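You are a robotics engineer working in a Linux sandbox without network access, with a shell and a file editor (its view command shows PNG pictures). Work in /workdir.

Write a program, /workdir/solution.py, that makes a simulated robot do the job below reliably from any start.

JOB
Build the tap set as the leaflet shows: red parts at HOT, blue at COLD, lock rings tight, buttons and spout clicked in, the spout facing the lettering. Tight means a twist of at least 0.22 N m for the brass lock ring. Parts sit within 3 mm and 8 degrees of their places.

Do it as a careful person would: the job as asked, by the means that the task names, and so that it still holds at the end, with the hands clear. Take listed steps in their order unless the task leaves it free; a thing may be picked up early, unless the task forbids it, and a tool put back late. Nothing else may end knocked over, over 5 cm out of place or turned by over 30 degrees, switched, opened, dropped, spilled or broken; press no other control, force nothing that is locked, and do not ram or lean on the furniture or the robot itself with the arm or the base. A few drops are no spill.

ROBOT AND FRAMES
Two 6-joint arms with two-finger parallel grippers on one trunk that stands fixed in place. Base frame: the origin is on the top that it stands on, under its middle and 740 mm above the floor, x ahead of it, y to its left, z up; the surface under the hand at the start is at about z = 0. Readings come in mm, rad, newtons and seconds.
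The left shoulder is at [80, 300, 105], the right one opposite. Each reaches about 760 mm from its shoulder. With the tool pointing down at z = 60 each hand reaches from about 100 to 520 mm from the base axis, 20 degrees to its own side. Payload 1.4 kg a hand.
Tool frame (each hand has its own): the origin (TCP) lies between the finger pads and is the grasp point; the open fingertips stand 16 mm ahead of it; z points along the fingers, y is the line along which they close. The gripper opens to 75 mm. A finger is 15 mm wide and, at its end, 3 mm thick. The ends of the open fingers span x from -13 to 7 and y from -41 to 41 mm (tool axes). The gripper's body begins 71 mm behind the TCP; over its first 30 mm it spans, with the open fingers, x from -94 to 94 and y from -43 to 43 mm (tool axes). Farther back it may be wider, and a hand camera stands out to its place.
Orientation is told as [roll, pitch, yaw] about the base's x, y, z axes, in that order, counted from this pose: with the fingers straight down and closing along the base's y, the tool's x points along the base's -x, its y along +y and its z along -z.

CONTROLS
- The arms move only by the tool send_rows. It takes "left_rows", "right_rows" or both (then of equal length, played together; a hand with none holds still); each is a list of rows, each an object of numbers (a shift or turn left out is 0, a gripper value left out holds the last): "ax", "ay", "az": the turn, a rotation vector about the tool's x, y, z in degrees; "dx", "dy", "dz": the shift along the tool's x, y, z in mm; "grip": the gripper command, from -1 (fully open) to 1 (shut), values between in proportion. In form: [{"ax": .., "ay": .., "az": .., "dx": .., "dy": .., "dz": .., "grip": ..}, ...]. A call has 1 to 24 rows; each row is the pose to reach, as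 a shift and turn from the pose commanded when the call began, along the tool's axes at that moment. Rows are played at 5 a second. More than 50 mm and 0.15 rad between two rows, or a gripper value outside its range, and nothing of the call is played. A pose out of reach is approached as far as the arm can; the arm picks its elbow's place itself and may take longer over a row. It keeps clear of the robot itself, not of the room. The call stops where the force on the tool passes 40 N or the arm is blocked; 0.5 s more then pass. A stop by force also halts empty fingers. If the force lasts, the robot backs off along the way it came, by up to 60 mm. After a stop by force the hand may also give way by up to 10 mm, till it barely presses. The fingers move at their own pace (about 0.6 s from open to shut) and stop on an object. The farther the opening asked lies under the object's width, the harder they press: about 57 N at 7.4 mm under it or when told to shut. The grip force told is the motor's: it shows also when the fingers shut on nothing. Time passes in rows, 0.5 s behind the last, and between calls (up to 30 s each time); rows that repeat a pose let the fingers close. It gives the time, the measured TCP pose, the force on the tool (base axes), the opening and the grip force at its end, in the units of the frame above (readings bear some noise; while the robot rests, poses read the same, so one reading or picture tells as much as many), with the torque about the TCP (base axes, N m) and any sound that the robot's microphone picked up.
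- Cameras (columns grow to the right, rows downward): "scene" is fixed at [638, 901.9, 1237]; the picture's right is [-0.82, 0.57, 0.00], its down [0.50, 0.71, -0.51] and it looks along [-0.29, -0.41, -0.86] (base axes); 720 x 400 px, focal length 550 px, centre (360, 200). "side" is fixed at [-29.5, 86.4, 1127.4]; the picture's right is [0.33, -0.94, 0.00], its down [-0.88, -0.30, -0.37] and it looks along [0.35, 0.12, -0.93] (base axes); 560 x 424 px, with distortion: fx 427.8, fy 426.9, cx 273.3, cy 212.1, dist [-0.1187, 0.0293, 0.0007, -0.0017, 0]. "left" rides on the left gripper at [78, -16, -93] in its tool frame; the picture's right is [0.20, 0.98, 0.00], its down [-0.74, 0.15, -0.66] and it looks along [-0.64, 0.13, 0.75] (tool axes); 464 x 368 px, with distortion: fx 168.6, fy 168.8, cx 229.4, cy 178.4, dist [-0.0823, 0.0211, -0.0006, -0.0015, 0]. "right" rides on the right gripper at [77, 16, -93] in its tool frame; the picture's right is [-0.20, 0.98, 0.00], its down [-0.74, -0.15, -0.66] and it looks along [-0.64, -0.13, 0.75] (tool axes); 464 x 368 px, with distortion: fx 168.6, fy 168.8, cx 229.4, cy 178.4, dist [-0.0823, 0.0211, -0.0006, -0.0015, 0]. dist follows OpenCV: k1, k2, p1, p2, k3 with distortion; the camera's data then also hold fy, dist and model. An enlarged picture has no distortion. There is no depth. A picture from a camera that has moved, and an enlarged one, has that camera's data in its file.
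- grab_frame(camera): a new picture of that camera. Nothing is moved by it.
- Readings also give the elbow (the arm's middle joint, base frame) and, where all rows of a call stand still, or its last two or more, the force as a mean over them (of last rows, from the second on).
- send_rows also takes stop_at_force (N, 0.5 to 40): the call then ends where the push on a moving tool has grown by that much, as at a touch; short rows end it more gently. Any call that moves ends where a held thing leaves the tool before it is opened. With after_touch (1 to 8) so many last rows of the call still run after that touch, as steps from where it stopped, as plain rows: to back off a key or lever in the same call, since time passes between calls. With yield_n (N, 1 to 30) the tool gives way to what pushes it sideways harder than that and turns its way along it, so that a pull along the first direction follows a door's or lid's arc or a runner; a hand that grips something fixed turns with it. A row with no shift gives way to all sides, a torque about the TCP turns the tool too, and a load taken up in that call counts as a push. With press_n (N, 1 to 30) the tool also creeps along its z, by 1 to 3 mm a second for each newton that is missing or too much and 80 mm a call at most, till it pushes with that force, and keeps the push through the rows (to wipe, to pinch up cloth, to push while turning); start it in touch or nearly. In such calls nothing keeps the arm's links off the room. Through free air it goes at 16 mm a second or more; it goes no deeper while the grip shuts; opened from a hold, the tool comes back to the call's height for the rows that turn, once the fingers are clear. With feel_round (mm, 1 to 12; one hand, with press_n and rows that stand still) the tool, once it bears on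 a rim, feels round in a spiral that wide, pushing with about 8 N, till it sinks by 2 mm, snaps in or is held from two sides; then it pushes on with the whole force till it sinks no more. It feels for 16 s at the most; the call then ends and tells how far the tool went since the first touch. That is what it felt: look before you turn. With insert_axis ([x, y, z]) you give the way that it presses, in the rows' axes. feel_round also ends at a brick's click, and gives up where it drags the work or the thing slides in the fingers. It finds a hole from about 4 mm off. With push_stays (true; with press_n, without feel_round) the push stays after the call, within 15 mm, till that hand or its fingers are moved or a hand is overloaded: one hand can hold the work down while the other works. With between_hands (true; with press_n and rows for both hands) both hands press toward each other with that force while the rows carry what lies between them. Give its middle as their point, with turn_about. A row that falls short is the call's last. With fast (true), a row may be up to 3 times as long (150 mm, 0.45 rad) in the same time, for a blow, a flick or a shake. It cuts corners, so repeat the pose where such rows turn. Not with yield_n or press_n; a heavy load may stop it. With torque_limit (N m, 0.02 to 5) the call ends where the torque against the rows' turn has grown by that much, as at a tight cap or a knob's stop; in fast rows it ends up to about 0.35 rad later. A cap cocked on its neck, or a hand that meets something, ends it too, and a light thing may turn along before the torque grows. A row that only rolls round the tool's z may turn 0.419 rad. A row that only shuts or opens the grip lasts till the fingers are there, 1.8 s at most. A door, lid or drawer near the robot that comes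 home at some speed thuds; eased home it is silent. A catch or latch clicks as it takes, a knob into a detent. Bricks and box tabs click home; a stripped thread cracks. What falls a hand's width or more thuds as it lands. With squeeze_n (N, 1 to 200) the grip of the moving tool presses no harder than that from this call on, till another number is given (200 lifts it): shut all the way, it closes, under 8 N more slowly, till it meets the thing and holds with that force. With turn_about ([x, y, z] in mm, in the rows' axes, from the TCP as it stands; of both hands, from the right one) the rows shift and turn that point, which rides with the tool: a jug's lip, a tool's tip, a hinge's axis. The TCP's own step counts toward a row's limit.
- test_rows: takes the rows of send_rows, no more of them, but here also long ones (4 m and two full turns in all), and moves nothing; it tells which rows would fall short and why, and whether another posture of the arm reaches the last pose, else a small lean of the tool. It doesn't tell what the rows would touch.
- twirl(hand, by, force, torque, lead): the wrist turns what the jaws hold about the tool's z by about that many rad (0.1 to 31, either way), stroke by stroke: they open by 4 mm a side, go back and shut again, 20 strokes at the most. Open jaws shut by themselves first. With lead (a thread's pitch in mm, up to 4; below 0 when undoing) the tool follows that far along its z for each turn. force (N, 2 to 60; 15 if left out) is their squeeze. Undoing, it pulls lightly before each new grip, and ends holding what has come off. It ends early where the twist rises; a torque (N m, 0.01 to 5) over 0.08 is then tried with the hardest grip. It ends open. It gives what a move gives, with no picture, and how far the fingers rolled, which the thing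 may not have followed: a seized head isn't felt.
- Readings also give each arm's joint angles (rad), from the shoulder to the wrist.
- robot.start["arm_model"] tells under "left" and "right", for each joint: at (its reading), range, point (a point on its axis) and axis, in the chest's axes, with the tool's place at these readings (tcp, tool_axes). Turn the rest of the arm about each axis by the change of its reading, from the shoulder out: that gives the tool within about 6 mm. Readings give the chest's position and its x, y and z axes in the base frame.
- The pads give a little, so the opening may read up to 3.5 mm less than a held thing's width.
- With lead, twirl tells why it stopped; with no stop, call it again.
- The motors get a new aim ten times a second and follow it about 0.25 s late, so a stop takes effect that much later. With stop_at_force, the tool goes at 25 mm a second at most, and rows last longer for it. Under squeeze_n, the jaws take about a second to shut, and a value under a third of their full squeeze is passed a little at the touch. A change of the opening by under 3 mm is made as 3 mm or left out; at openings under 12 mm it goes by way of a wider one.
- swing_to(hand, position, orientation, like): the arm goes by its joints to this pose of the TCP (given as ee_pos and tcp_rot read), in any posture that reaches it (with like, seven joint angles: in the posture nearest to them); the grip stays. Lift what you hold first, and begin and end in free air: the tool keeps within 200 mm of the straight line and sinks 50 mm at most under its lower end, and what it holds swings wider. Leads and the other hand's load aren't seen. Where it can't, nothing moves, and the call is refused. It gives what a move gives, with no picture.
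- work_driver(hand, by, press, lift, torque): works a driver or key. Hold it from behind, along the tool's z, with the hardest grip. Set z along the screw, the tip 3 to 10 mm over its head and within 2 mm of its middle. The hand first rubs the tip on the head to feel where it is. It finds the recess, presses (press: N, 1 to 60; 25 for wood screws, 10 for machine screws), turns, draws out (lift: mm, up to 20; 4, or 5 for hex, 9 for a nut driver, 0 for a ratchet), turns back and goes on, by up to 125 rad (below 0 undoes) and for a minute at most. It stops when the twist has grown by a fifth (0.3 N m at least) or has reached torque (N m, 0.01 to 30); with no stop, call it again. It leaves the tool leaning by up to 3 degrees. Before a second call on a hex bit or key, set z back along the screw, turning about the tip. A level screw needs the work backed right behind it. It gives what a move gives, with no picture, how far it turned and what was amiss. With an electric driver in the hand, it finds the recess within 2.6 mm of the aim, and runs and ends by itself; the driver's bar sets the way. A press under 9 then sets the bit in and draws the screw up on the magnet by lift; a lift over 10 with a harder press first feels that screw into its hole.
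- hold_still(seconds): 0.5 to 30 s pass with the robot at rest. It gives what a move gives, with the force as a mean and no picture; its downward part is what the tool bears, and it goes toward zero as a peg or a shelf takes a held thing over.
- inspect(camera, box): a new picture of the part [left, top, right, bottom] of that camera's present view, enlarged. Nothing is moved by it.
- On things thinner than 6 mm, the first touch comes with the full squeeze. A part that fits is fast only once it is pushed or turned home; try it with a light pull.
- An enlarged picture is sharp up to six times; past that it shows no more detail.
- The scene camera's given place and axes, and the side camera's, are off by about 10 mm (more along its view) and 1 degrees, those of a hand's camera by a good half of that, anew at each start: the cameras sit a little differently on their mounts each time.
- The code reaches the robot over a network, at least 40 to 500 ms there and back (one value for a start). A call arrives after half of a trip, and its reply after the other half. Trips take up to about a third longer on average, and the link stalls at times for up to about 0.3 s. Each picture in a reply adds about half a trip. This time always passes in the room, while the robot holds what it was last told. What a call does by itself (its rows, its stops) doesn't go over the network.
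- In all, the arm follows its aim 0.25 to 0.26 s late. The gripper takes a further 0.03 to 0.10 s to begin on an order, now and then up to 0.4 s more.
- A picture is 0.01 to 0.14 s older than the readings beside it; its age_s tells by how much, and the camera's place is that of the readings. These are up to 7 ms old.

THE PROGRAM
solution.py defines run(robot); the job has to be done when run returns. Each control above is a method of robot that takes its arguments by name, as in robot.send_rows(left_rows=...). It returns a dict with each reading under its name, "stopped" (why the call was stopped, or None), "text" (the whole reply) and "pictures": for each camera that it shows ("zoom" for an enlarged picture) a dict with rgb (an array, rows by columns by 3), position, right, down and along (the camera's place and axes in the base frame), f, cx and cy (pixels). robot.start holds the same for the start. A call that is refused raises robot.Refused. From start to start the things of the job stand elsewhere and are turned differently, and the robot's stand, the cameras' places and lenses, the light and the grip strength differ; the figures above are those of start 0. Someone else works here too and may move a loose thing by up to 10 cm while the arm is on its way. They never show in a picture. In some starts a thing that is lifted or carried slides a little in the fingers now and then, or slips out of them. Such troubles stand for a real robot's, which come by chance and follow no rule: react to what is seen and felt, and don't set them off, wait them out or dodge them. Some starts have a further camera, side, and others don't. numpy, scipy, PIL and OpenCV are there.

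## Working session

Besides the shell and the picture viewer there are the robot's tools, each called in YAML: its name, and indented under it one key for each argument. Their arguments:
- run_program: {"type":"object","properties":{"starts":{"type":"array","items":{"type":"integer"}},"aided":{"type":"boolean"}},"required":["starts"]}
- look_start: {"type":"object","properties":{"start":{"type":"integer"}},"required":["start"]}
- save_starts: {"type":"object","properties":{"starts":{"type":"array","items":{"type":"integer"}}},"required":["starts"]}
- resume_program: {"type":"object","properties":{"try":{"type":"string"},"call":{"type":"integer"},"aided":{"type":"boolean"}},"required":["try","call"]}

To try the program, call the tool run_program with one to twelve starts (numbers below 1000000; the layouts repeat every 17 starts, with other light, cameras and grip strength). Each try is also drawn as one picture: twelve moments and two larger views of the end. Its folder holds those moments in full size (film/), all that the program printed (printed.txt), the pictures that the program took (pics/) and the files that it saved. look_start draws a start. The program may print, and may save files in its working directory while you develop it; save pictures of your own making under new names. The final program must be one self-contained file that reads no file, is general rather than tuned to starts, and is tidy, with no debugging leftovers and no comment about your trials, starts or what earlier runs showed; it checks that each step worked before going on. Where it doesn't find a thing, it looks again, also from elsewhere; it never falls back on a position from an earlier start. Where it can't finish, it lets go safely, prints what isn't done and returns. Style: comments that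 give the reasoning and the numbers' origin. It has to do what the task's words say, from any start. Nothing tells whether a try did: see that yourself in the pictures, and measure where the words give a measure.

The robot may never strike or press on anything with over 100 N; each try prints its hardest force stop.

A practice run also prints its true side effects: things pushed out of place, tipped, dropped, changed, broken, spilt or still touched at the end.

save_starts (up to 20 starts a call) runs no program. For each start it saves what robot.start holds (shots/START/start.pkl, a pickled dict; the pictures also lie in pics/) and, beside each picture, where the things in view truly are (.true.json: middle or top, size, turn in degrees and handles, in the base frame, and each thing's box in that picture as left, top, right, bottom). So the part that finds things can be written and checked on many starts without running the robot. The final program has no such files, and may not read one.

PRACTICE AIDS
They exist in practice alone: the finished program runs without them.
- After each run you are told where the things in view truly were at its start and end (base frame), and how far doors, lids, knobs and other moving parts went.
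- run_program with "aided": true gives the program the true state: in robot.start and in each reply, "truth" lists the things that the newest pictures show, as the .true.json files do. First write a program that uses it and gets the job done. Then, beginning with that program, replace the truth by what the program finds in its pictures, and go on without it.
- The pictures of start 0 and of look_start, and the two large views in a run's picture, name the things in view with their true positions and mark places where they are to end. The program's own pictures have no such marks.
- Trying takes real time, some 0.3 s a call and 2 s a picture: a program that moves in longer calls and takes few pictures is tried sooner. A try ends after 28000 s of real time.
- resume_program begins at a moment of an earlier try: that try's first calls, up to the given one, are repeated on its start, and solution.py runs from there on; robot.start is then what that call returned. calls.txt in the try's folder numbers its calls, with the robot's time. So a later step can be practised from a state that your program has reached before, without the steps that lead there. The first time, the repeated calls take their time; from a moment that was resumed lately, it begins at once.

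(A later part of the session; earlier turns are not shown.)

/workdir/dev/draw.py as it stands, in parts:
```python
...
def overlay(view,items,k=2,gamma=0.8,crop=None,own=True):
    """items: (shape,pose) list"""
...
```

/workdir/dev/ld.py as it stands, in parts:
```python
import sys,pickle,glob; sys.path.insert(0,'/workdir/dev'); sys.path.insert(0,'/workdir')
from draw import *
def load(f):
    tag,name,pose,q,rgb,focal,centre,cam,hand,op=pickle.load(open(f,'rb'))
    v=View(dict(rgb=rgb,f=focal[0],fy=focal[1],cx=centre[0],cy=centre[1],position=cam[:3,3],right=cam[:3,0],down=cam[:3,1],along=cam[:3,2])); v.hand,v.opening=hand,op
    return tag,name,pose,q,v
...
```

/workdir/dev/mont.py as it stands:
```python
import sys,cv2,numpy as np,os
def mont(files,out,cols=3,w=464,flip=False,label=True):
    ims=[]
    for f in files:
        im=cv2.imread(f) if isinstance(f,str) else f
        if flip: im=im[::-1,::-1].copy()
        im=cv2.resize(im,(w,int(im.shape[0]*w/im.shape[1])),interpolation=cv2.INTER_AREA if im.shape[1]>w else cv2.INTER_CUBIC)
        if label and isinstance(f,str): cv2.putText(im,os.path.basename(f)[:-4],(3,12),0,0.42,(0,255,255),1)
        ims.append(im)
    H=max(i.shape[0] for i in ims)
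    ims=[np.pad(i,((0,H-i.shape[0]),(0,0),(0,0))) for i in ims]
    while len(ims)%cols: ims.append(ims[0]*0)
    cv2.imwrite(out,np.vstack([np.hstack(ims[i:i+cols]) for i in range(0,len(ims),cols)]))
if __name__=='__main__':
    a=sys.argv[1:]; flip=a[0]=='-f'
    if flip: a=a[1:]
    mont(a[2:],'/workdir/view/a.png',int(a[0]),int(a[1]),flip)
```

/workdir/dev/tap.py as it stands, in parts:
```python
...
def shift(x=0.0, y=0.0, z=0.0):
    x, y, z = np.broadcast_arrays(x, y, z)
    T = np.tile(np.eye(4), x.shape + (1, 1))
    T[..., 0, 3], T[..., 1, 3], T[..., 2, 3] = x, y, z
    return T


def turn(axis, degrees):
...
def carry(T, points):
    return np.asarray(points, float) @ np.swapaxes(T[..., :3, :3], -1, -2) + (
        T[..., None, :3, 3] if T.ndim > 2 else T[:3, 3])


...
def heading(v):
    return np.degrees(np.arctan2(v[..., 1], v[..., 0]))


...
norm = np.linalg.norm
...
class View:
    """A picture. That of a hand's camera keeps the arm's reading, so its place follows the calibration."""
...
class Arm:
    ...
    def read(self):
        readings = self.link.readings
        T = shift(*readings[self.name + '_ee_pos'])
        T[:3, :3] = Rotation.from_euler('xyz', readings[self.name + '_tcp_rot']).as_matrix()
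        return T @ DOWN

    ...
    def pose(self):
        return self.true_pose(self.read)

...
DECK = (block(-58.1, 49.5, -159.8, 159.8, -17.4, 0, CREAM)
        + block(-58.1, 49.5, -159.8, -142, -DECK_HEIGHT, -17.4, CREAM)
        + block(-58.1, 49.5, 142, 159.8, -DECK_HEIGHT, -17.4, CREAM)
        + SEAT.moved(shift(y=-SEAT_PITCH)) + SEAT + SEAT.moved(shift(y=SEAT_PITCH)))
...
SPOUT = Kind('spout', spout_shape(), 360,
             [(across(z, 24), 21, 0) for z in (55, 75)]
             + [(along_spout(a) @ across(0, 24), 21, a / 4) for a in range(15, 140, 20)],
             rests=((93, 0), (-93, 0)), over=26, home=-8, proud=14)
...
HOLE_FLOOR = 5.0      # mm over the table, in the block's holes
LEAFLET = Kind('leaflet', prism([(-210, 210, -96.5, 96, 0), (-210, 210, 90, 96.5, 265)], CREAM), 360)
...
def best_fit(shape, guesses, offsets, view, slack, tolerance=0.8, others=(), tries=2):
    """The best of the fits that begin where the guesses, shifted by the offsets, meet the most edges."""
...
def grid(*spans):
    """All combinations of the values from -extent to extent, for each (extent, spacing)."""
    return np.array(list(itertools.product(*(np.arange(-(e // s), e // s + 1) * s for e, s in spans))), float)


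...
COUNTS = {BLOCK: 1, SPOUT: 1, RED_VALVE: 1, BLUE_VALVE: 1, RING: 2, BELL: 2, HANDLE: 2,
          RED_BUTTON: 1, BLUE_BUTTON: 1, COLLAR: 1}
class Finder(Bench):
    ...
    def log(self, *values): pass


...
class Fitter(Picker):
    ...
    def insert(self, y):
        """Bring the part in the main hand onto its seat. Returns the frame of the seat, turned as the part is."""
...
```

View /workdir/view/a.png

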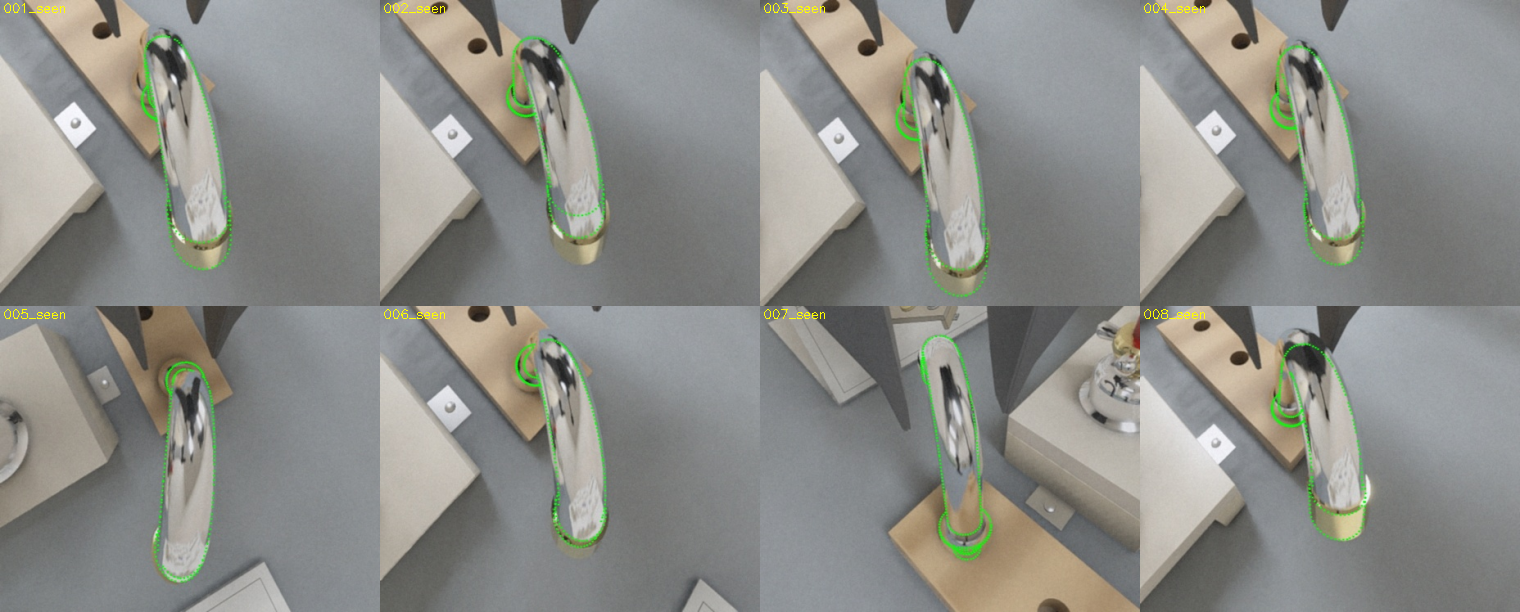

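```bash
cd /workdir && python3 - <<'EOF'
import json,glob
for s in sorted(glob.glob('shots/*'),key=lambda x:int(x.split('/')[1])):
    n=int(s.split('/')[1])
    if n%17 not in (5,9,15): continue
    for f in glob.glob(s+'/pics/*scene*.true.json'):
        T=json.load(open(f)); T=T if isinstance(T,list) else T.get('things',T)
        for t in T:
            if 'spout' in t['name'] and 'collar' not in t['name'] or 'block' in t['name']: print(n,{k:v for k,v in t.items() if k in('name','centre','yaw','tilt')})
EOF
grep -h -E "seen spout|held spout" runs/05[2-7]_start{5,9,15,22,26,32,56,60,66,77,83,2004,2011,2015,2021,2038,2055}/log.txt 2>/dev/null | head -0
for d in runs/0[4-5]*_start*; do s=${d##*start}; m=$((s%17)); if [ $m = 5 -o $m = 9 -o $m = 15 ]; then [ -f $d/log.txt ] && { echo $d; grep -E "seen spout|TROUBLE.*spout" $d/log.txt | cut -c1-110; }; fi; done | head -90
```

```text
5 {'name': 'silver spout', 'centre': [361.0, -78.0, 72.0], 'yaw': -10.0, 'tilt': 2}
5 {'name': 'valve block', 'centre': [304.0, -27.0, 13.0], 'yaw': -100.0, 'tilt': 0}
9 {'name': 'silver spout', 'centre': [403.0, -6.0, 72.0], 'yaw': 2.0, 'tilt': 2}
9 {'name': 'valve block', 'centre': [337.0, 31.0, 13.0], 'yaw': -88.0, 'tilt': 0}
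15 {'name': 'silver spout', 'centre': [262.0, -9.0, 72.0], 'yaw': -2.0, 'tilt': 2}
15 {'name': 'valve block', 'centre': [199.0, 33.0, 13.0], 'yaw': -92.0, 'tilt': 0}
2015 {'name': 'silver spout', 'centre': [403.0, -6.0, 72.0], 'yaw': 2.0, 'tilt': 2}
2015 {'name': 'valve block', 'centre': [337.0, 31.0, 13.0], 'yaw': -88.0, 'tilt': 0}
2021 {'name': 'silver spout', 'centre': [262.0, -9.0, 72.0], 'yaw': -2.0, 'tilt': 2}
2021 {'name': 'valve block', 'centre': [199.0, 33.0, 13.0], 'yaw': -92.0, 'tilt': 0}
2038 {'name': 'silver spout', 'centre': [262.0, -9.0, 72.0], 'yaw': -2.0, 'tilt': 2}
2038 {'name': 'valve block', 'centre': [199.0, 33.0, 13.0], 'yaw': -92.0, 'tilt': 0}
runs/040_start15
runs/040_start5
1028 #128 seen spout 0.54 [-10.03   2.36  -3.85   2.23   3.    -3.67]
runs/041_start15
runs/045_start15
runs/045_start22
1007 #122 seen spout 0.61 [-0.6  -7.71 -7.32 -1.16  0.28 -3.67]
runs/045_start26
1412 #196 seen spout 0.62 [ -5.35  -7.29 -10.29  -2.91   4.43  -2.25]
1481 TROUBLE the spout is not seen on its seat
runs/048_start15
runs/048_start32
runs/049_start15
runs/051_start15
runs/052_start49
4297 TROUBLE no loose spout is found
4997 TROUBLE no loose spout is found
5662 TROUBLE no loose spout is found
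6298 TROUBLE no loose spout is found
6944 TROUBLE no loose spout is found
7637 TROUBLE no loose spout is found
8255 TROUBLE no loose spout is found
8836 TROUBLE no loose spout is found
runs/052_start66
runs/053_start49
1490 #247 seen spout 0.59 [ 1.46 -5.55 -8.08 -1.94 -0.37 -1.28]
runs/053_start56
1254 #130 seen spout 0.62 [ 2.55  0.46 -3.32  1.08 -1.4   0.35]
runs/053_start60
1484 #220 seen spout 0.63 [ 0.88 -9.12 -8.24 -1.24  1.96 -2.32]
1568 TROUBLE the spout is not seen on its seat
runs/053_start66
1349 #149 seen spout 0.59 [-4.85  3.34 -6.92  0.44  5.46  1.06]
runs/053_start83
1475 #163 seen spout 0.60 [-5.35 -4.11 -8.27 -2.17  2.74 -2.45]
runs/054_start77
1148 #132 seen spout 0.64 [-2.3   6.14 -6.    1.61 -1.46 -2.81]
runs/056_start2004
runs/057_start2004
 221 #76 seen spout 0.62 [-3.38 -3.41 -4.22 -1.89  1.1  -2.28]
 240 #77 seen spout 0.61 [-7.31 -5.32  0.36 -1.73  2.1  -2.29]
1198 #154 seen spout 0.62 [ 5.36  5.19  4.37  1.74 -3.51  1.62]
runs/057_start2011
 241 #77 seen spout 0.63 [-3.51  2.71 -3.33  1.56  0.62 -0.58]
 260 #78 seen spout 0.64 [ 1.71 -0.37 -0.09  0.36 -1.3  -2.29]
1118 #147 seen spout 0.59 [-0.69 -1.25  0.4  -0.95  0.3  -0.12]
runs/057_start2015
 278 #78 seen spout 0.65 [  0.6    6.78 -10.41   3.92   0.51  -1.79]
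 297 #79 seen spout 0.62 [-1.29 -6.64 -0.27 -3.19 -0.27 -3.14]
1322 #151 seen spout 0.61 [-4.37 -8.31 -2.04 -1.83  3.61 -4.08]
1605 TROUBLE the spout does not go onto its seat
1634 #163 seen spout 0.21 [-5.68 -6.06 14.33  5.34  1.44 -4.2 ]
1634 TROUBLE the spout is not where it was
1674 #169 seen spout 0.62 [ 1.35 -7.36  1.27 -0.91 -0.14 -1.82]
runs/057_start2021
 227 #69 seen spout 0.58 [-1.14 -6.67 -5.84 -3.86  1.27 -0.55]
 245 #70 seen spout 0.61 [-0.52  0.82  4.75  1.03 -2.46 -0.35]
1227 #152 seen spout 0.59 [ 3.03 -0.31  4.08 -0.64 -0.42 -0.09]
1471 TROUBLE the spout does not go onto its seat
1500 #168 seen spout 0.32 [ -4.64   7.52 -21.54  -6.12   3.08  -6.09]
1500 TROUBLE the spout is not where it was
1530 #174 seen spout 0.65 [-1.29  1.3  -2.8   0.2   1.49  0.06]
runs/057_start2038
 350 #164 seen spout 0.58 [ 3.3  -2.27 -3.1  -0.8   2.44  2.16]
 368 #165 seen spout 0.65 [-6.1   0.01  1.48  0.54  2.83 -1.64]
1459 #244 seen spout 0.63 [ 5.49  0.26  3.85 -0.08 -3.05  0.63]
1724 TROUBLE the spout does not go onto its seat
1756 #260 seen spout 0.63 [ 1.61 -2.01  4.94 -0.   -0.27 -0.55]
runs/057_start2055
 242 #81 seen spout 0.57 [ 1.89  2.08 -5.67  2.23 -1.04 -0.74]
 264 #82 seen spout 0.62 [-2.45  0.66  1.6   0.64  0.62 -1.93]
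1429 #232 seen spout 0.65 [ 1.36 -0.66  2.17 -0.25  0.37  0.38]
1690 TROUBLE the spout does not go onto its seat
1719 #248 seen spout 0.38 [  3.15 -37.28   8.67 -11.99   3.99  -8.2 ]
1719 TROUBLE the spout is not where it was
1850 #378 seen spout 0.63 [ 1.   -1.43 -1.24  0.06  0.2   0.73]
runs/059_start2021
1230 #1 seen spout 0.61 [-13.72  -8.23  -8.83  -3.47   7.35  -2.54]
1234 #2 seen spout 0.54 [11.68  6.91 -2.87  2.03 -3.68  2.67]
1264 #3 seen spout 0.51 [  7.31   0.05  -3.99  -0.23 -16.7   -2.39]
1275 #4 seen spout 0.49 [ 6.03 -7.27 -8.94 -1.71  2.94  2.59]
1280 #5 seen spout 0.56 [-18.56  -2.68  -6.17  -1.62  10.32  -3.01]
1285 #6 seen spout 0.54 [ 2.49 11.21 -4.52  3.91 -1.3   3.35]
1312 #8 seen spout 0.59 [-7.24  0.34 -3.72 -0.07  0.17 -1.17]
1347 #10 seen spout 0.61 [-8.31  1.16 -5.24  0.42  3.7  -1.91]
1368 #11 seen spout 0.57 [ 1.69 -0.17 -6.37  0.12 -1.94  0.02]
1397 #13 seen spout 0.53 [  5.07  -2.99  -7.27  -0.47  -1.55 -11.01]
1402 #14 seen spout 0.59 [-6.9  -0.19 -4.41 -0.    3.77 -0.83]
1444 #16 seen spout 0.59 [ 8.35 -7.79 -8.9  -2.98 -0.75 -2.63]
1466 #17 seen spout 0.61 [ 7.99  0.35 -0.34 -0.71 -4.9   3.53]
```

```bash
cd /workdir && cat dev/ld.py; cat dev/draw.py | head -30; cat > /tmp/st.py <<'EOF'
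import sys,glob,pickle; sys.path.insert(0,'/workdir/dev')
from tap import *
import draw,mont,re
BY={k.name:k for k in (*COUNTS,LEAFLET)}
def unpack(p):
    v=View(p); v.hand=p['hand']; v.opening=p['opening']; return v
files=[]
for d in sorted(glob.glob('runs/0[4-6]*_start*')):
    if int(d.split('start')[1])%17 not in (5,9,15): continue
    try: L=open(d+'/log.txt').read()
    except: continue
    for m in re.finditer(r'#(\d+) seen spout',L): files.append('%s/%03d.pkl'%(d,int(m[1])))
ims=[]
for f in files:
    D=pickle.load(open(f,'rb')); g=D['guess']
    if g[2,2]<0.95 or g[2,3]>20: continue
    if '059' in f[:9] or '060' in f[:9]: continue
    v=unpack(D['view']); others=[(BY[n].shape,p) for n,p in D['things'] if n!='spout' and norm(p[:3,3]-g[:3,3])<250]+[(DECK,D['deck'])]
    blk=[p for n,p in D['things'] if n=='block'][0]
    holes=carry(blk,[(0,y,HOLE_FLOOR) for y in (-68,0,68)]); hole=holes[norm(holes-g[:3,3],axis=1).argmin()]
    base=shift(*hole)@turn('z',heading(g[:3,0])+np.arange(-8,9,4))@turn('y',-2.8)
    out=[]
    for z in (0,-6,6):
        fit=best_fit(SPOUT.shape,shift(z=z)@base,grid((14,1),(14,1),(0,1)),v,[3,3,1.5,0.5,0.5,5],others=others); out.append(fit)
    def tilt(p): return np.degrees(np.r_[p[2,1],p[2,0]])
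    print(f[5:-4].replace('start',''),'old %.2f'%D['q'],(D['pose'][:3,3]-hole).round(),tilt(D['pose']).round(),'|',*['%.2f %s %s'%(o.quality,(o.pose[:3,3]-hole).round(),tilt(o.pose).round()) for o in out])
    ims.append(draw.overlay(v,[(SPOUT.shape,out[0].pose)],k=1)[::-1,::-1].copy())
mont.mont(ims[:24],'view/a.png',6,270)
EOF
python3 /tmp/st.py
```

```text
import sys,pickle,glob; sys.path.insert(0,'/workdir/dev'); sys.path.insert(0,'/workdir')
from draw import *
def load(f):
    tag,name,pose,q,rgb,focal,centre,cam,hand,op=pickle.load(open(f,'rb'))
    v=View(dict(rgb=rgb,f=focal[0],fy=focal[1],cx=centre[0],cy=centre[1],position=cam[:3,3],right=cam[:3,0],down=cam[:3,1],along=cam[:3,2])); v.hand,v.opening=hand,op
    return tag,name,pose,q,v
K={k.name:k for k in (RED_VALVE,BLUE_VALVE,RING,BELL,HANDLE,RED_BUTTON,BLUE_BUTTON,COLLAR,SPOUT,BLOCK)}
K['leaflet']=LEAFLET
def load2(f):
    D=pickle.load(open(f,'rb')); v=View(D['view']); v.hand,v.opening=D['view']['hand'],D['view']['opening']
    D['standing']=[(POLE,np.eye(4)),(FOOT,shift(60,300)),(FOOT,shift(60,-300))]+[(K[n].shape,p) for n,p in D['things']]+[(DECK,D['deck'])]
    return D,v
class R0:
    def __init__(s,n): s.start=pickle.load(open(f'/workdir/shots/{n%17}/start.pkl','rb'))
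def job(run,number):
    j=Fitter(R0(int(run.split('start')[1]))); D,v=load2(f'/workdir/runs/{run}/{number:03d}.pkl'); F=pickle.load(open(f'/workdir/runs/{run}/found.pkl','rb'))
    j.deck=D['deck']; j.choose(j.arms[int(j.deck[1,3]<0)])
    for a,e in zip(j.arms,F[2]): a.set_errors(e)
    j.things=[Thing(K[n],p) for n,p in D['things']]
    for t in j.things:
        g=gap(j.deck,t.pose); t.fitted=abs(g[0])<0.01 and min(abs(g[1]-y) for y in (-100,0,100))<0.01
    return j,D,v
Arm.allows=lambda *a:True
import sys; sys.path.insert(0,'/workdir/dev')
from tap import *
from mont import mont
np.set_printoptions(suppress=True,linewidth=200,precision=2)
def overlay(view,items,k=2,gamma=0.8,crop=None,own=True):
    """items: (shape,pose) list"""
    im=((view.rgb[...,::-1]/255.)**gamma*255).astype(np.uint8); im=cv2.resize(im,None,fx=k,fy=k,interpolation=cv2.INTER_CUBIC)
    allp=[]
    for shape,pose in items:
        n,a=shape.edges(carry(inv(pose),view.eye),max(3.0/view.scale(carry(pose,shape.middle)),0.2))
        P=carry(pose,shape.marks(n,a)[0]); P=P[in_sight(view,P,[o for o in items if o[0] is not shape or o[1] is not pose]+(view.own() if own else []))]
        U=(view.project(P)+0.5)*k-0.5; allp.append(U)
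        for u in U: cv2.circle(im,(int(u[0]*16),int(u[1]*16)),10,(0,255,0),-1,cv2.LINE_AA,4)
    if crop and sum(map(len,allp)):
        U=np.vstack(allp); c=(U.min(0)+U.max(0))/2; h=(U.max(0)-U.min(0)).max()*0.5*crop
        im=cv2.getRectSubPix(im,(int(2*h),int(2*h)),tuple(map(float,c)))
    return im
def show(ims,cols=3,w=620,out='a'): mont(ims,f'/workdir/view/{out}.png',cols,w)
040_5/128 old 0.54 [ 1. -0. -8.] [1. 2.] | 0.54 [ 4. -1. -7.] [-1.  2.] 0.55 [ 3. -1. -9.] [0. 2.] 0.55 [ 3. -1. -8.] [0. 2.]
045_22/122 old 0.61 [ 2. -0. -8.] [-0.  2.] | 0.62 [ 2.  0. -8.] [-0.  2.] 0.62 [-2.  2. -3.] [-0.  3.] 0.61 [ 2.  0. -8.] [-0.  2.]
045_26/196 old 0.62 [ -9.  -3. -16.] [ 4. -1.] | 0.62 [ -4.   4. -10.] [1. 3.] 0.62 [ -3.   3. -13.] [1. 2.] 0.61 [-5.  4. -9.] [1. 3.]
053_49/247 old 0.59 [  1.   2. -10.] [-1.  1.] | 0.59 [ 1.  2. -9.] [-1.  2.] 0.59 [  1.   2. -10.] [-1.  2.] 0.57 [ 1.  2. -9.] [-1.  2.]
053_56/130 old 0.62 [  0.   5. -19.] [0. 3.] | 0.47 [ 11.   4. -17.] [-2.  4.] 0.62 [  0.   5. -19.] [0. 3.] 0.24 [  2. -13.   9.] [-0.  2.]
053_60/220 old 0.63 [  1.   3. -15.] [-1.  2.] | 0.61 [ -6.   5. -10.] [-0.  3.] 0.61 [ -6.   4. -12.] [0. 3.] 0.60 [  1.   4. -14.] [-1.  2.]
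053_66/149 old 0.59 [ 2. -0. -7.] [-0.  2.] | 0.58 [ 2.  0. -7.] [-0.  2.] 0.58 [ 1.  0. -7.] [0. 2.] 0.58 [ 4.  1. -3.] [-1.  3.]
053_83/163 old 0.60 [-4.  1. -9.] [1. 2.] | 0.59 [-2.  1. -8.] [-0.  2.] 0.59 [-2.  1. -8.] [-0.  2.] 0.55 [-1.  2. -6.] [0. 3.]
054_77/132 old 0.64 [-9.  1. -6.] [2. 2.] | 0.60 [ 1.  1. -7.] [-1.  2.] 0.61 [ 1.  1. -7.] [-1.  2.] 0.64 [-5.  1. -2.] [1. 3.]
057_2004/076 old 0.62 [-3.  0. -4.] [0. 2.] | 0.58 [ 0. -0. -6.] [-1.  2.] 0.58 [-2.  0. -6.] [0. 2.] 0.63 [-3.  1. -4.] [-0.  2.]
057_2004/077 old 0.61 [ 4. -0. -4.] [-1.  1.] | 0.63 [-1.  3. -1.] [-1.  4.] 0.62 [-1.  2. -2.] [-1.  4.] 0.63 [-4. -2.  0.] [1. 4.]
057_2004/154 old 0.62 [-4. -2.  0.] [1. 4.] | 0.56 [-2. -3. -7.] [1. 4.] 0.60 [  4.   4. -10.] [-2.  3.] 0.57 [ 2.  5. -6.] [-3.  4.]
057_2011/077 old 0.63 [-3. -0. -3.] [0. 2.] | 0.63 [-3.  0. -3.] [0. 2.] 0.63 [-3. -0. -3.] [0. 2.] 0.59 [ 4. -1. -4.] [-1.  2.]
057_2011/078 old 0.64 [-1. -0. -3.] [0. 3.] | 0.63 [-1. -0. -3.] [0. 3.] 0.64 [-1. -0. -3.] [0. 3.] 0.63 [-1. -0. -3.] [0. 3.]
057_2011/147 old 0.59 [-1. -2. -3.] [-0.  3.] | 0.58 [-1. -2. -3.] [-0.  3.] 0.59 [-1. -2. -3.] [-0.  3.] 0.58 [-1. -1. -3.] [-0.  3.]
057_2015/078 old 0.65 [ -8.   2. -11.] [3. 2.] | 0.64 [ -7.   3. -10.] [2. 3.] 0.64 [ -7.   3. -10.] [2. 2.] 0.58 [-4.  6. -1.] [-0.  4.]
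057_2015/079 old 0.62 [ -5.  -1. -10.] [1. 2.] | 0.65 [ 0.  3. -7.] [-1.  3.] 0.63 [ 0.  3. -7.] [-1.  3.] 0.64 [ 0.  3. -7.] [-1.  3.]
057_2015/151 old 0.61 [  4.  -1. -12.] [-1. -2.] | 0.62 [-1.  5. -7.] [-1.  3.] 0.61 [-1.  5. -7.] [-0.  3.] 0.62 [-1.  6. -6.] [-1.  3.]
057_2015/163 old 0.21 [ 1. -6.  9.] [ 5. -3.] | 0.24 [16.  1.  8.] [0. 2.] 0.19 [13. 15. -8.] [1. 4.] 0.22 [12.  7. 17.] [-0.  2.]
057_2021/069 old 0.58 [ 1.  0. -6.] [-1.  2.] | 0.57 [ 0.  1. -6.] [-1.  2.] 0.57 [ 0.  1. -6.] [-1.  2.] 0.58 [ 2.  2. -3.] [-2.  3.]
057_2021/070 old 0.61 [-3. -1. -1.] [0. 5.] | 0.61 [-2. -1. -1.] [0. 5.] 0.62 [-2. -1. -1.] [0. 5.] 0.60 [-2. -1. -1.] [0. 5.]
057_2021/152 old 0.59 [-5.  1. -1.] [-0.  5.] | 0.58 [ 3.  9. -8.] [-4.  4.] 0.56 [ 3.  8. -8.] [-4.  4.] 0.60 [-4.  1. -1.] [-0.  5.]
057_2021/168 old 0.32 [ -1. -13. -27.] [-6.  1.] | 0.24 [ -8. -10.   4.] [-0.  2.] 0.25 [-19. -15. -12.] [0. 3.] 0.25 [ -9. -10.   5.] [0. 2.]
057_2038/164 old 0.58 [-3.  2. -2.] [0. 3.] | 0.55 [ 3.  2. -4.] [-1.  2.] 0.57 [-3.  2. -2.] [0. 3.] 0.56 [ 3.  2. -3.] [-2.  2.]
057_2038/165 old 0.65 [-1. -2. -2.] [1. 1.] | 0.63 [-5. -0. -0.] [1. 3.] 0.61 [-5. -1. -3.] [2. 3.] 0.63 [-4.  3. -0.] [-0.  4.]
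057_2038/244 old 0.63 [-6.  0.  0.] [1. 4.] | 0.61 [-6.  0. -0.] [1. 4.] 0.60 [-3.  3. -4.] [0. 3.] 0.64 [-6.  0.  0.] [1. 4.]
057_2038/260 old 0.63 [-6.  3.  0.] [1. 4.] | 0.61 [-5.  3. -0.] [1. 4.] 0.61 [-5.  3. -1.] [1. 4.] 0.61 [-6.  3.  1.] [1. 4.]
057_2055/081 old 0.57 [-3.  3. -5.] [1. 4.] | 0.59 [-2.  2. -4.] [1. 3.] 0.57 [-2.  2. -4.] [1. 3.] 0.59 [-2.  2. -3.] [0. 3.]
057_2055/082 old 0.62 [-2. -2. -2.] [3. 3.] | 0.63 [-2. -2. -1.] [3. 3.] 0.59 [-1. -2. -3.] [3. 2.] 0.64 [-1. -2. -1.] [2. 3.]
057_2055/232 old 0.65 [-3. -1. -1.] [2. 3.] | 0.65 [-3. -1. -1.] [2. 3.] 0.57 [ 1.  7. -4.] [-0.  2.] 0.56 [-2.  4. -3.] [1. 3.]
057_2055/248 old 0.38 [17. 29.  2.] [-10.  -3.] | 0.34 [13. 23.  3.] [-6.  3.] 0.23 [-12.   1.  -4.] [-1.  3.] 0.22 [ 9. 18.  3.] [-3.  3.]
061_2021/001 old 0.60 [ 12.  -2. -16.] [-3. -3.] | 0.56 [ 4.  6. -7.] [-4.  4.] 0.55 [ -1.  -2. -10.] [-0.  4.] 0.56 [ 4.  6. -7.] [-4.  5.]
061_2021/002 old 0.53 [ -2.   1. -14.] [-1.  1.] | 0.54 [-1. -1. -6.] [-1.  4.] 0.55 [ 0. -1. -9.] [-0.  4.] 0.57 [-2. -1. -2.] [-0.  5.]
061_2021/003 old 0.57 [  6.  -7. -16.] [ 1. -3.] | 0.54 [-2. -0. -9.] [-0.  4.] 0.52 [-2. -0. -9.] [-0.  4.] 0.56 [ 1.  5. -7.] [-1.  5.]
061_2021/004 old 0.59 [  7.  -9. -15.] [ 1. -3.] | 0.57 [-1. -1. -9.] [-0.  4.] 0.60 [  6.   5. -11.] [-3.  4.] 0.60 [  5.   6. -10.] [-3.  4.]
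061_2021/005 old 0.59 [ 5.  4. -5.] [-4.  3.] | 0.56 [ 3. -4. -9.] [-0.  4.] 0.58 [  4.  -4. -10.] [-1.  4.] 0.53 [-2. -1. -1.] [0. 4.]
061_2021/006 old 0.58 [ -6.  11. -11.] [-2. 12.] | 0.54 [ 0.  1. -9.] [-0.  5.] 0.51 [  1.  -3. -13.] [1. 2.] 0.53 [-2. -0. -5.] [-0.  5.]
061_2021/007 old 0.47 [-4.  2.  0.] [-0. 17.] | 0.48 [  7.  -6. -10.] [-0.  4.] 0.50 [ 4. -4. -7.] [-1.  3.] 0.47 [ 3. -4. -6.] [1. 3.]
061_2021/008 old 0.48 [ -1.   1. -17.] [2. 4.] | 0.60 [-2.  0. -1.] [0. 5.] 0.55 [ -6.   5. -12.] [0. 3.] 0.59 [-2.  0. -1.] [0. 5.]
```

```bash
cd /workdir && sed -i "s/turn('y',-2.8)/turn('y',-3.0)/; s/\[3,3,1.5,0.5,0.5,5\]/[3,3,1.5,0.1,0.1,5]/; s/ims.append(draw.overlay(v,\[(SPOUT.shape,out\[0\].pose)\]/ims.append(draw.overlay(v,[(SPOUT.shape,finest(out).pose),(BLOCK.shape,blk)]/; s/mont.mont(ims\[:24\],'view\/a.png',6,270)/mont.mont([ims[i] for i in (0,1,2,4,5,8,15,17,31,32,35,37)],'view\/a.png',4,400)/" /tmp/st.py && python3 /tmp/st.py
```

```text
040_5/128 old 0.54 [ 1. -0. -8.] [1. 2.] | 0.51 [ 3.  1. -7.] [0. 3.] 0.51 [ 3.  1. -7.] [0. 3.] 0.50 [ 3.  1. -6.] [0. 3.]
045_22/122 old 0.61 [ 2. -0. -8.] [-0.  2.] | 0.61 [ 2.  2. -7.] [-0.  3.] 0.62 [-2.  3. -3.] [0. 3.] 0.60 [ 2.  2. -7.] [-0.  3.]
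045_26/196 old 0.62 [ -9.  -3. -16.] [ 4. -1.] | 0.62 [ -3.   4. -10.] [0. 3.] 0.63 [ -3.   5. -12.] [0. 3.] 0.62 [-3.  4. -9.] [1. 3.]
053_49/247 old 0.59 [  1.   2. -10.] [-1.  1.] | 0.54 [-0.  4. -9.] [-0.  3.] 0.55 [-0.  4. -9.] [-0.  3.] 0.55 [ 0.  4. -9.] [-0.  3.]
053_56/130 old 0.62 [  0.   5. -19.] [0. 3.] | 0.45 [  7.   4. -18.] [-0.  3.] 0.62 [  1.   5. -19.] [0. 3.] 0.22 [ 2. -9.  4.] [-0.  3.]
053_60/220 old 0.63 [  1.   3. -15.] [-1.  2.] | 0.61 [ -6.   4. -10.] [-0.  3.] 0.61 [ -6.   5. -11.] [-0.  3.] 0.54 [ -3.   5. -11.] [-0.  3.]
053_66/149 old 0.59 [ 2. -0. -7.] [-0.  2.] | 0.57 [ 1.  2. -3.] [-0.  3.] 0.57 [ 1.  2. -6.] [-0.  3.] 0.57 [ 1.  2. -3.] [-0.  3.]
053_83/163 old 0.60 [-4.  1. -9.] [1. 2.] | 0.59 [-2.  2. -8.] [-0.  3.] 0.59 [-2.  2. -8.] [-0.  3.] 0.46 [ -2.  13. -13.] [-0.  3.]
054_77/132 old 0.64 [-9.  1. -6.] [2. 2.] | 0.57 [-1.  2. -6.] [-0.  3.] 0.59 [-1.  2. -7.] [-0.  3.] 0.63 [-3.  1. -2.] [0. 3.]
057_2004/076 old 0.62 [-3.  0. -4.] [0. 2.] | 0.58 [-2.  2. -4.] [-0.  3.] 0.58 [-3.  2. -5.] [0. 3.] 0.59 [-2.  1. -4.] [-0.  3.]
057_2004/077 old 0.61 [ 4. -0. -4.] [-1.  1.] | 0.62 [-0.  1. -3.] [-0.  3.] 0.62 [ 0.  1. -3.] [-0.  3.] 0.62 [-0.  1. -2.] [-1.  3.]
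057_2004/154 old 0.62 [-4. -2.  0.] [1. 4.] | 0.56 [-2. -2. -0.] [0. 3.] 0.59 [  0.  -0. -10.] [-0.  3.] 0.56 [-2. -2. -0.] [0. 3.]
057_2011/077 old 0.63 [-3. -0. -3.] [0. 2.] | 0.58 [-2.  1. -2.] [-0.  3.] 0.61 [-2.  1. -2.] [-0.  3.] 0.58 [-2.  1. -1.] [-0.  3.]
057_2011/078 old 0.64 [-1. -0. -3.] [0. 3.] | 0.63 [-1. -1. -3.] [0. 3.] 0.63 [-1. -1. -3.] [0. 3.] 0.63 [-1. -1. -3.] [0. 3.]
057_2011/147 old 0.59 [-1. -2. -3.] [-0.  3.] | 0.59 [-1. -1. -3.] [-0.  3.] 0.59 [-1. -1. -3.] [-0.  3.] 0.58 [-1. -1. -3.] [-0.  3.]
057_2015/078 old 0.65 [ -8.   2. -11.] [3. 2.] | 0.58 [-5.  3. -5.] [0. 3.] 0.59 [-4.  3. -5.] [0. 3.] 0.59 [-4.  3. -2.] [-0.  3.]
057_2015/079 old 0.62 [ -5.  -1. -10.] [1. 2.] | 0.63 [-1.  3. -7.] [-0.  3.] 0.63 [-1.  3. -7.] [-0.  3.] 0.64 [-1.  3. -6.] [-0.  3.]
057_2015/151 old 0.61 [  4.  -1. -12.] [-1. -2.] | 0.60 [-1.  6. -8.] [-0.  3.] 0.63 [-1.  6. -7.] [-0.  3.] 0.62 [-1.  6. -7.] [-0.  3.]
057_2015/163 old 0.21 [ 1. -6.  9.] [ 5. -3.] | 0.19 [ 8. 10. 16.] [0. 3.] 0.18 [ 9.  9. -7.] [-0.  3.] 0.23 [20.  2. 13.] [0. 3.]
057_2021/069 old 0.58 [ 1.  0. -6.] [-1.  2.] | 0.53 [-1.  2. -6.] [-0.  3.] 0.52 [-1.  2. -6.] [-0.  3.] 0.52 [-1.  2. -6.] [-0.  3.]
057_2021/070 old 0.61 [-3. -1. -1.] [0. 5.] | 0.56 [ 0. -2. -2.] [0. 3.] 0.56 [ 0. -2. -2.] [0. 3.] 0.50 [ 2.  1. -4.] [-0.  3.]
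057_2021/152 old 0.59 [-5.  1. -1.] [-0.  5.] | 0.53 [-2. -1. -3.] [-0.  3.] 0.52 [-2. -1. -9.] [-0.  3.] 0.54 [-2. -1. -3.] [-0.  3.]
057_2021/168 old 0.32 [ -1. -13. -27.] [-6.  1.] | 0.24 [-18. -19.  -1.] [-0.  3.] 0.24 [-17. -15. -14.] [-0.  3.] 0.21 [-9. -9.  5.] [0. 3.]
057_2038/164 old 0.58 [-3.  2. -2.] [0. 3.] | 0.53 [ 1.  3. -3.] [-0.  3.] 0.52 [ 1.  3. -4.] [-0.  3.] 0.53 [ 1.  3. -3.] [-0.  3.]
057_2038/165 old 0.65 [-1. -2. -2.] [1. 1.] | 0.62 [-3.  3. -1.] [-0.  3.] 0.62 [-3.  3. -1.] [-0.  3.] 0.63 [-3.  3. -1.] [-0.  3.]
057_2038/244 old 0.63 [-6.  0.  0.] [1. 4.] | 0.61 [-3.  3. -2.] [-0.  3.] 0.61 [-3.  3. -4.] [0. 3.] 0.60 [-3.  3. -1.] [-0.  3.]
057_2038/260 old 0.63 [-6.  3.  0.] [1. 4.] | 0.57 [-4.  3. -6.] [0. 3.] 0.57 [-4.  4. -1.] [0. 3.] 0.57 [-4.  4. -1.] [0. 3.]
057_2055/081 old 0.57 [-3.  3. -5.] [1. 4.] | 0.60 [-2.  2. -3.] [0. 3.] 0.59 [-2.  2. -3.] [0. 3.] 0.58 [-2.  2. -2.] [-0.  3.]
057_2055/082 old 0.62 [-2. -2. -2.] [3. 3.] | 0.53 [ 2.  6. -6.] [0. 3.] 0.53 [ 2.  6. -6.] [0. 3.] 0.53 [ 2.  6. -5.] [-0.  3.]
057_2055/232 old 0.65 [-3. -1. -1.] [2. 3.] | 0.56 [-0.  7. -4.] [-0.  3.] 0.56 [ 0.  7. -4.] [-0.  3.] 0.56 [-0.  7. -4.] [-0.  3.]
057_2055/248 old 0.38 [17. 29.  2.] [-10.  -3.] | 0.21 [14. 12. -7.] [-0.  3.] 0.21 [ 12.  14. -10.] [-0.  3.] 0.19 [-11.  -1.   7.] [-0.  3.]
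061_2021/001 old 0.60 [ 12.  -2. -16.] [-3. -3.] | 0.52 [ 3.  0. -9.] [-0.  3.] 0.53 [  1.  -2. -12.] [-0.  3.] 0.50 [ 3.  1. -8.] [-0.  3.]
061_2021/002 old 0.53 [ -2.   1. -14.] [-1.  1.] | 0.54 [ 0. -2. -4.] [-0.  3.] 0.53 [ 1. -2. -9.] [-0.  3.] 0.54 [ 0. -2. -3.] [-0.  3.]
061_2021/003 old 0.57 [  6.  -7. -16.] [ 1. -3.] | 0.53 [ -0.  -1. -10.] [-0.  3.] 0.52 [ -0.  -1. -10.] [-0.  3.] 0.52 [ 2.  2. -8.] [-0.  3.]
061_2021/004 old 0.59 [  7.  -9. -15.] [ 1. -3.] | 0.55 [ 1. -3. -9.] [0. 3.] 0.56 [  3.  -1. -13.] [-0.  3.] 0.54 [  4.   1. -11.] [-0.  3.]
061_2021/005 old 0.59 [ 5.  4. -5.] [-4.  3.] | 0.56 [  4.  -5. -10.] [0. 3.] 0.58 [  4.  -5. -11.] [-0.  3.] 0.53 [-2. -2. -2.] [-0.  3.]
061_2021/006 old 0.58 [ -6.  11. -11.] [-2. 12.] | 0.54 [  3.   0. -13.] [-0.  3.] 0.55 [  2.  -0. -13.] [0. 3.] 0.49 [  2.   1. -12.] [-0.  3.]
061_2021/007 old 0.47 [-4.  2.  0.] [-0. 17.] | 0.49 [  8.  -6. -10.] [-0.  3.] 0.48 [ 1. -2. -4.] [-0.  3.] 0.48 [ 6. -5. -9.] [-0.  3.]
061_2021/008 old 0.48 [ -1.   1. -17.] [2. 4.] | 0.55 [ 0. -1. -3.] [0. 3.] 0.55 [ 0. -1. -3.] [0. 3.] 0.55 [ 0. -1. -3.] [0. 3.]
```

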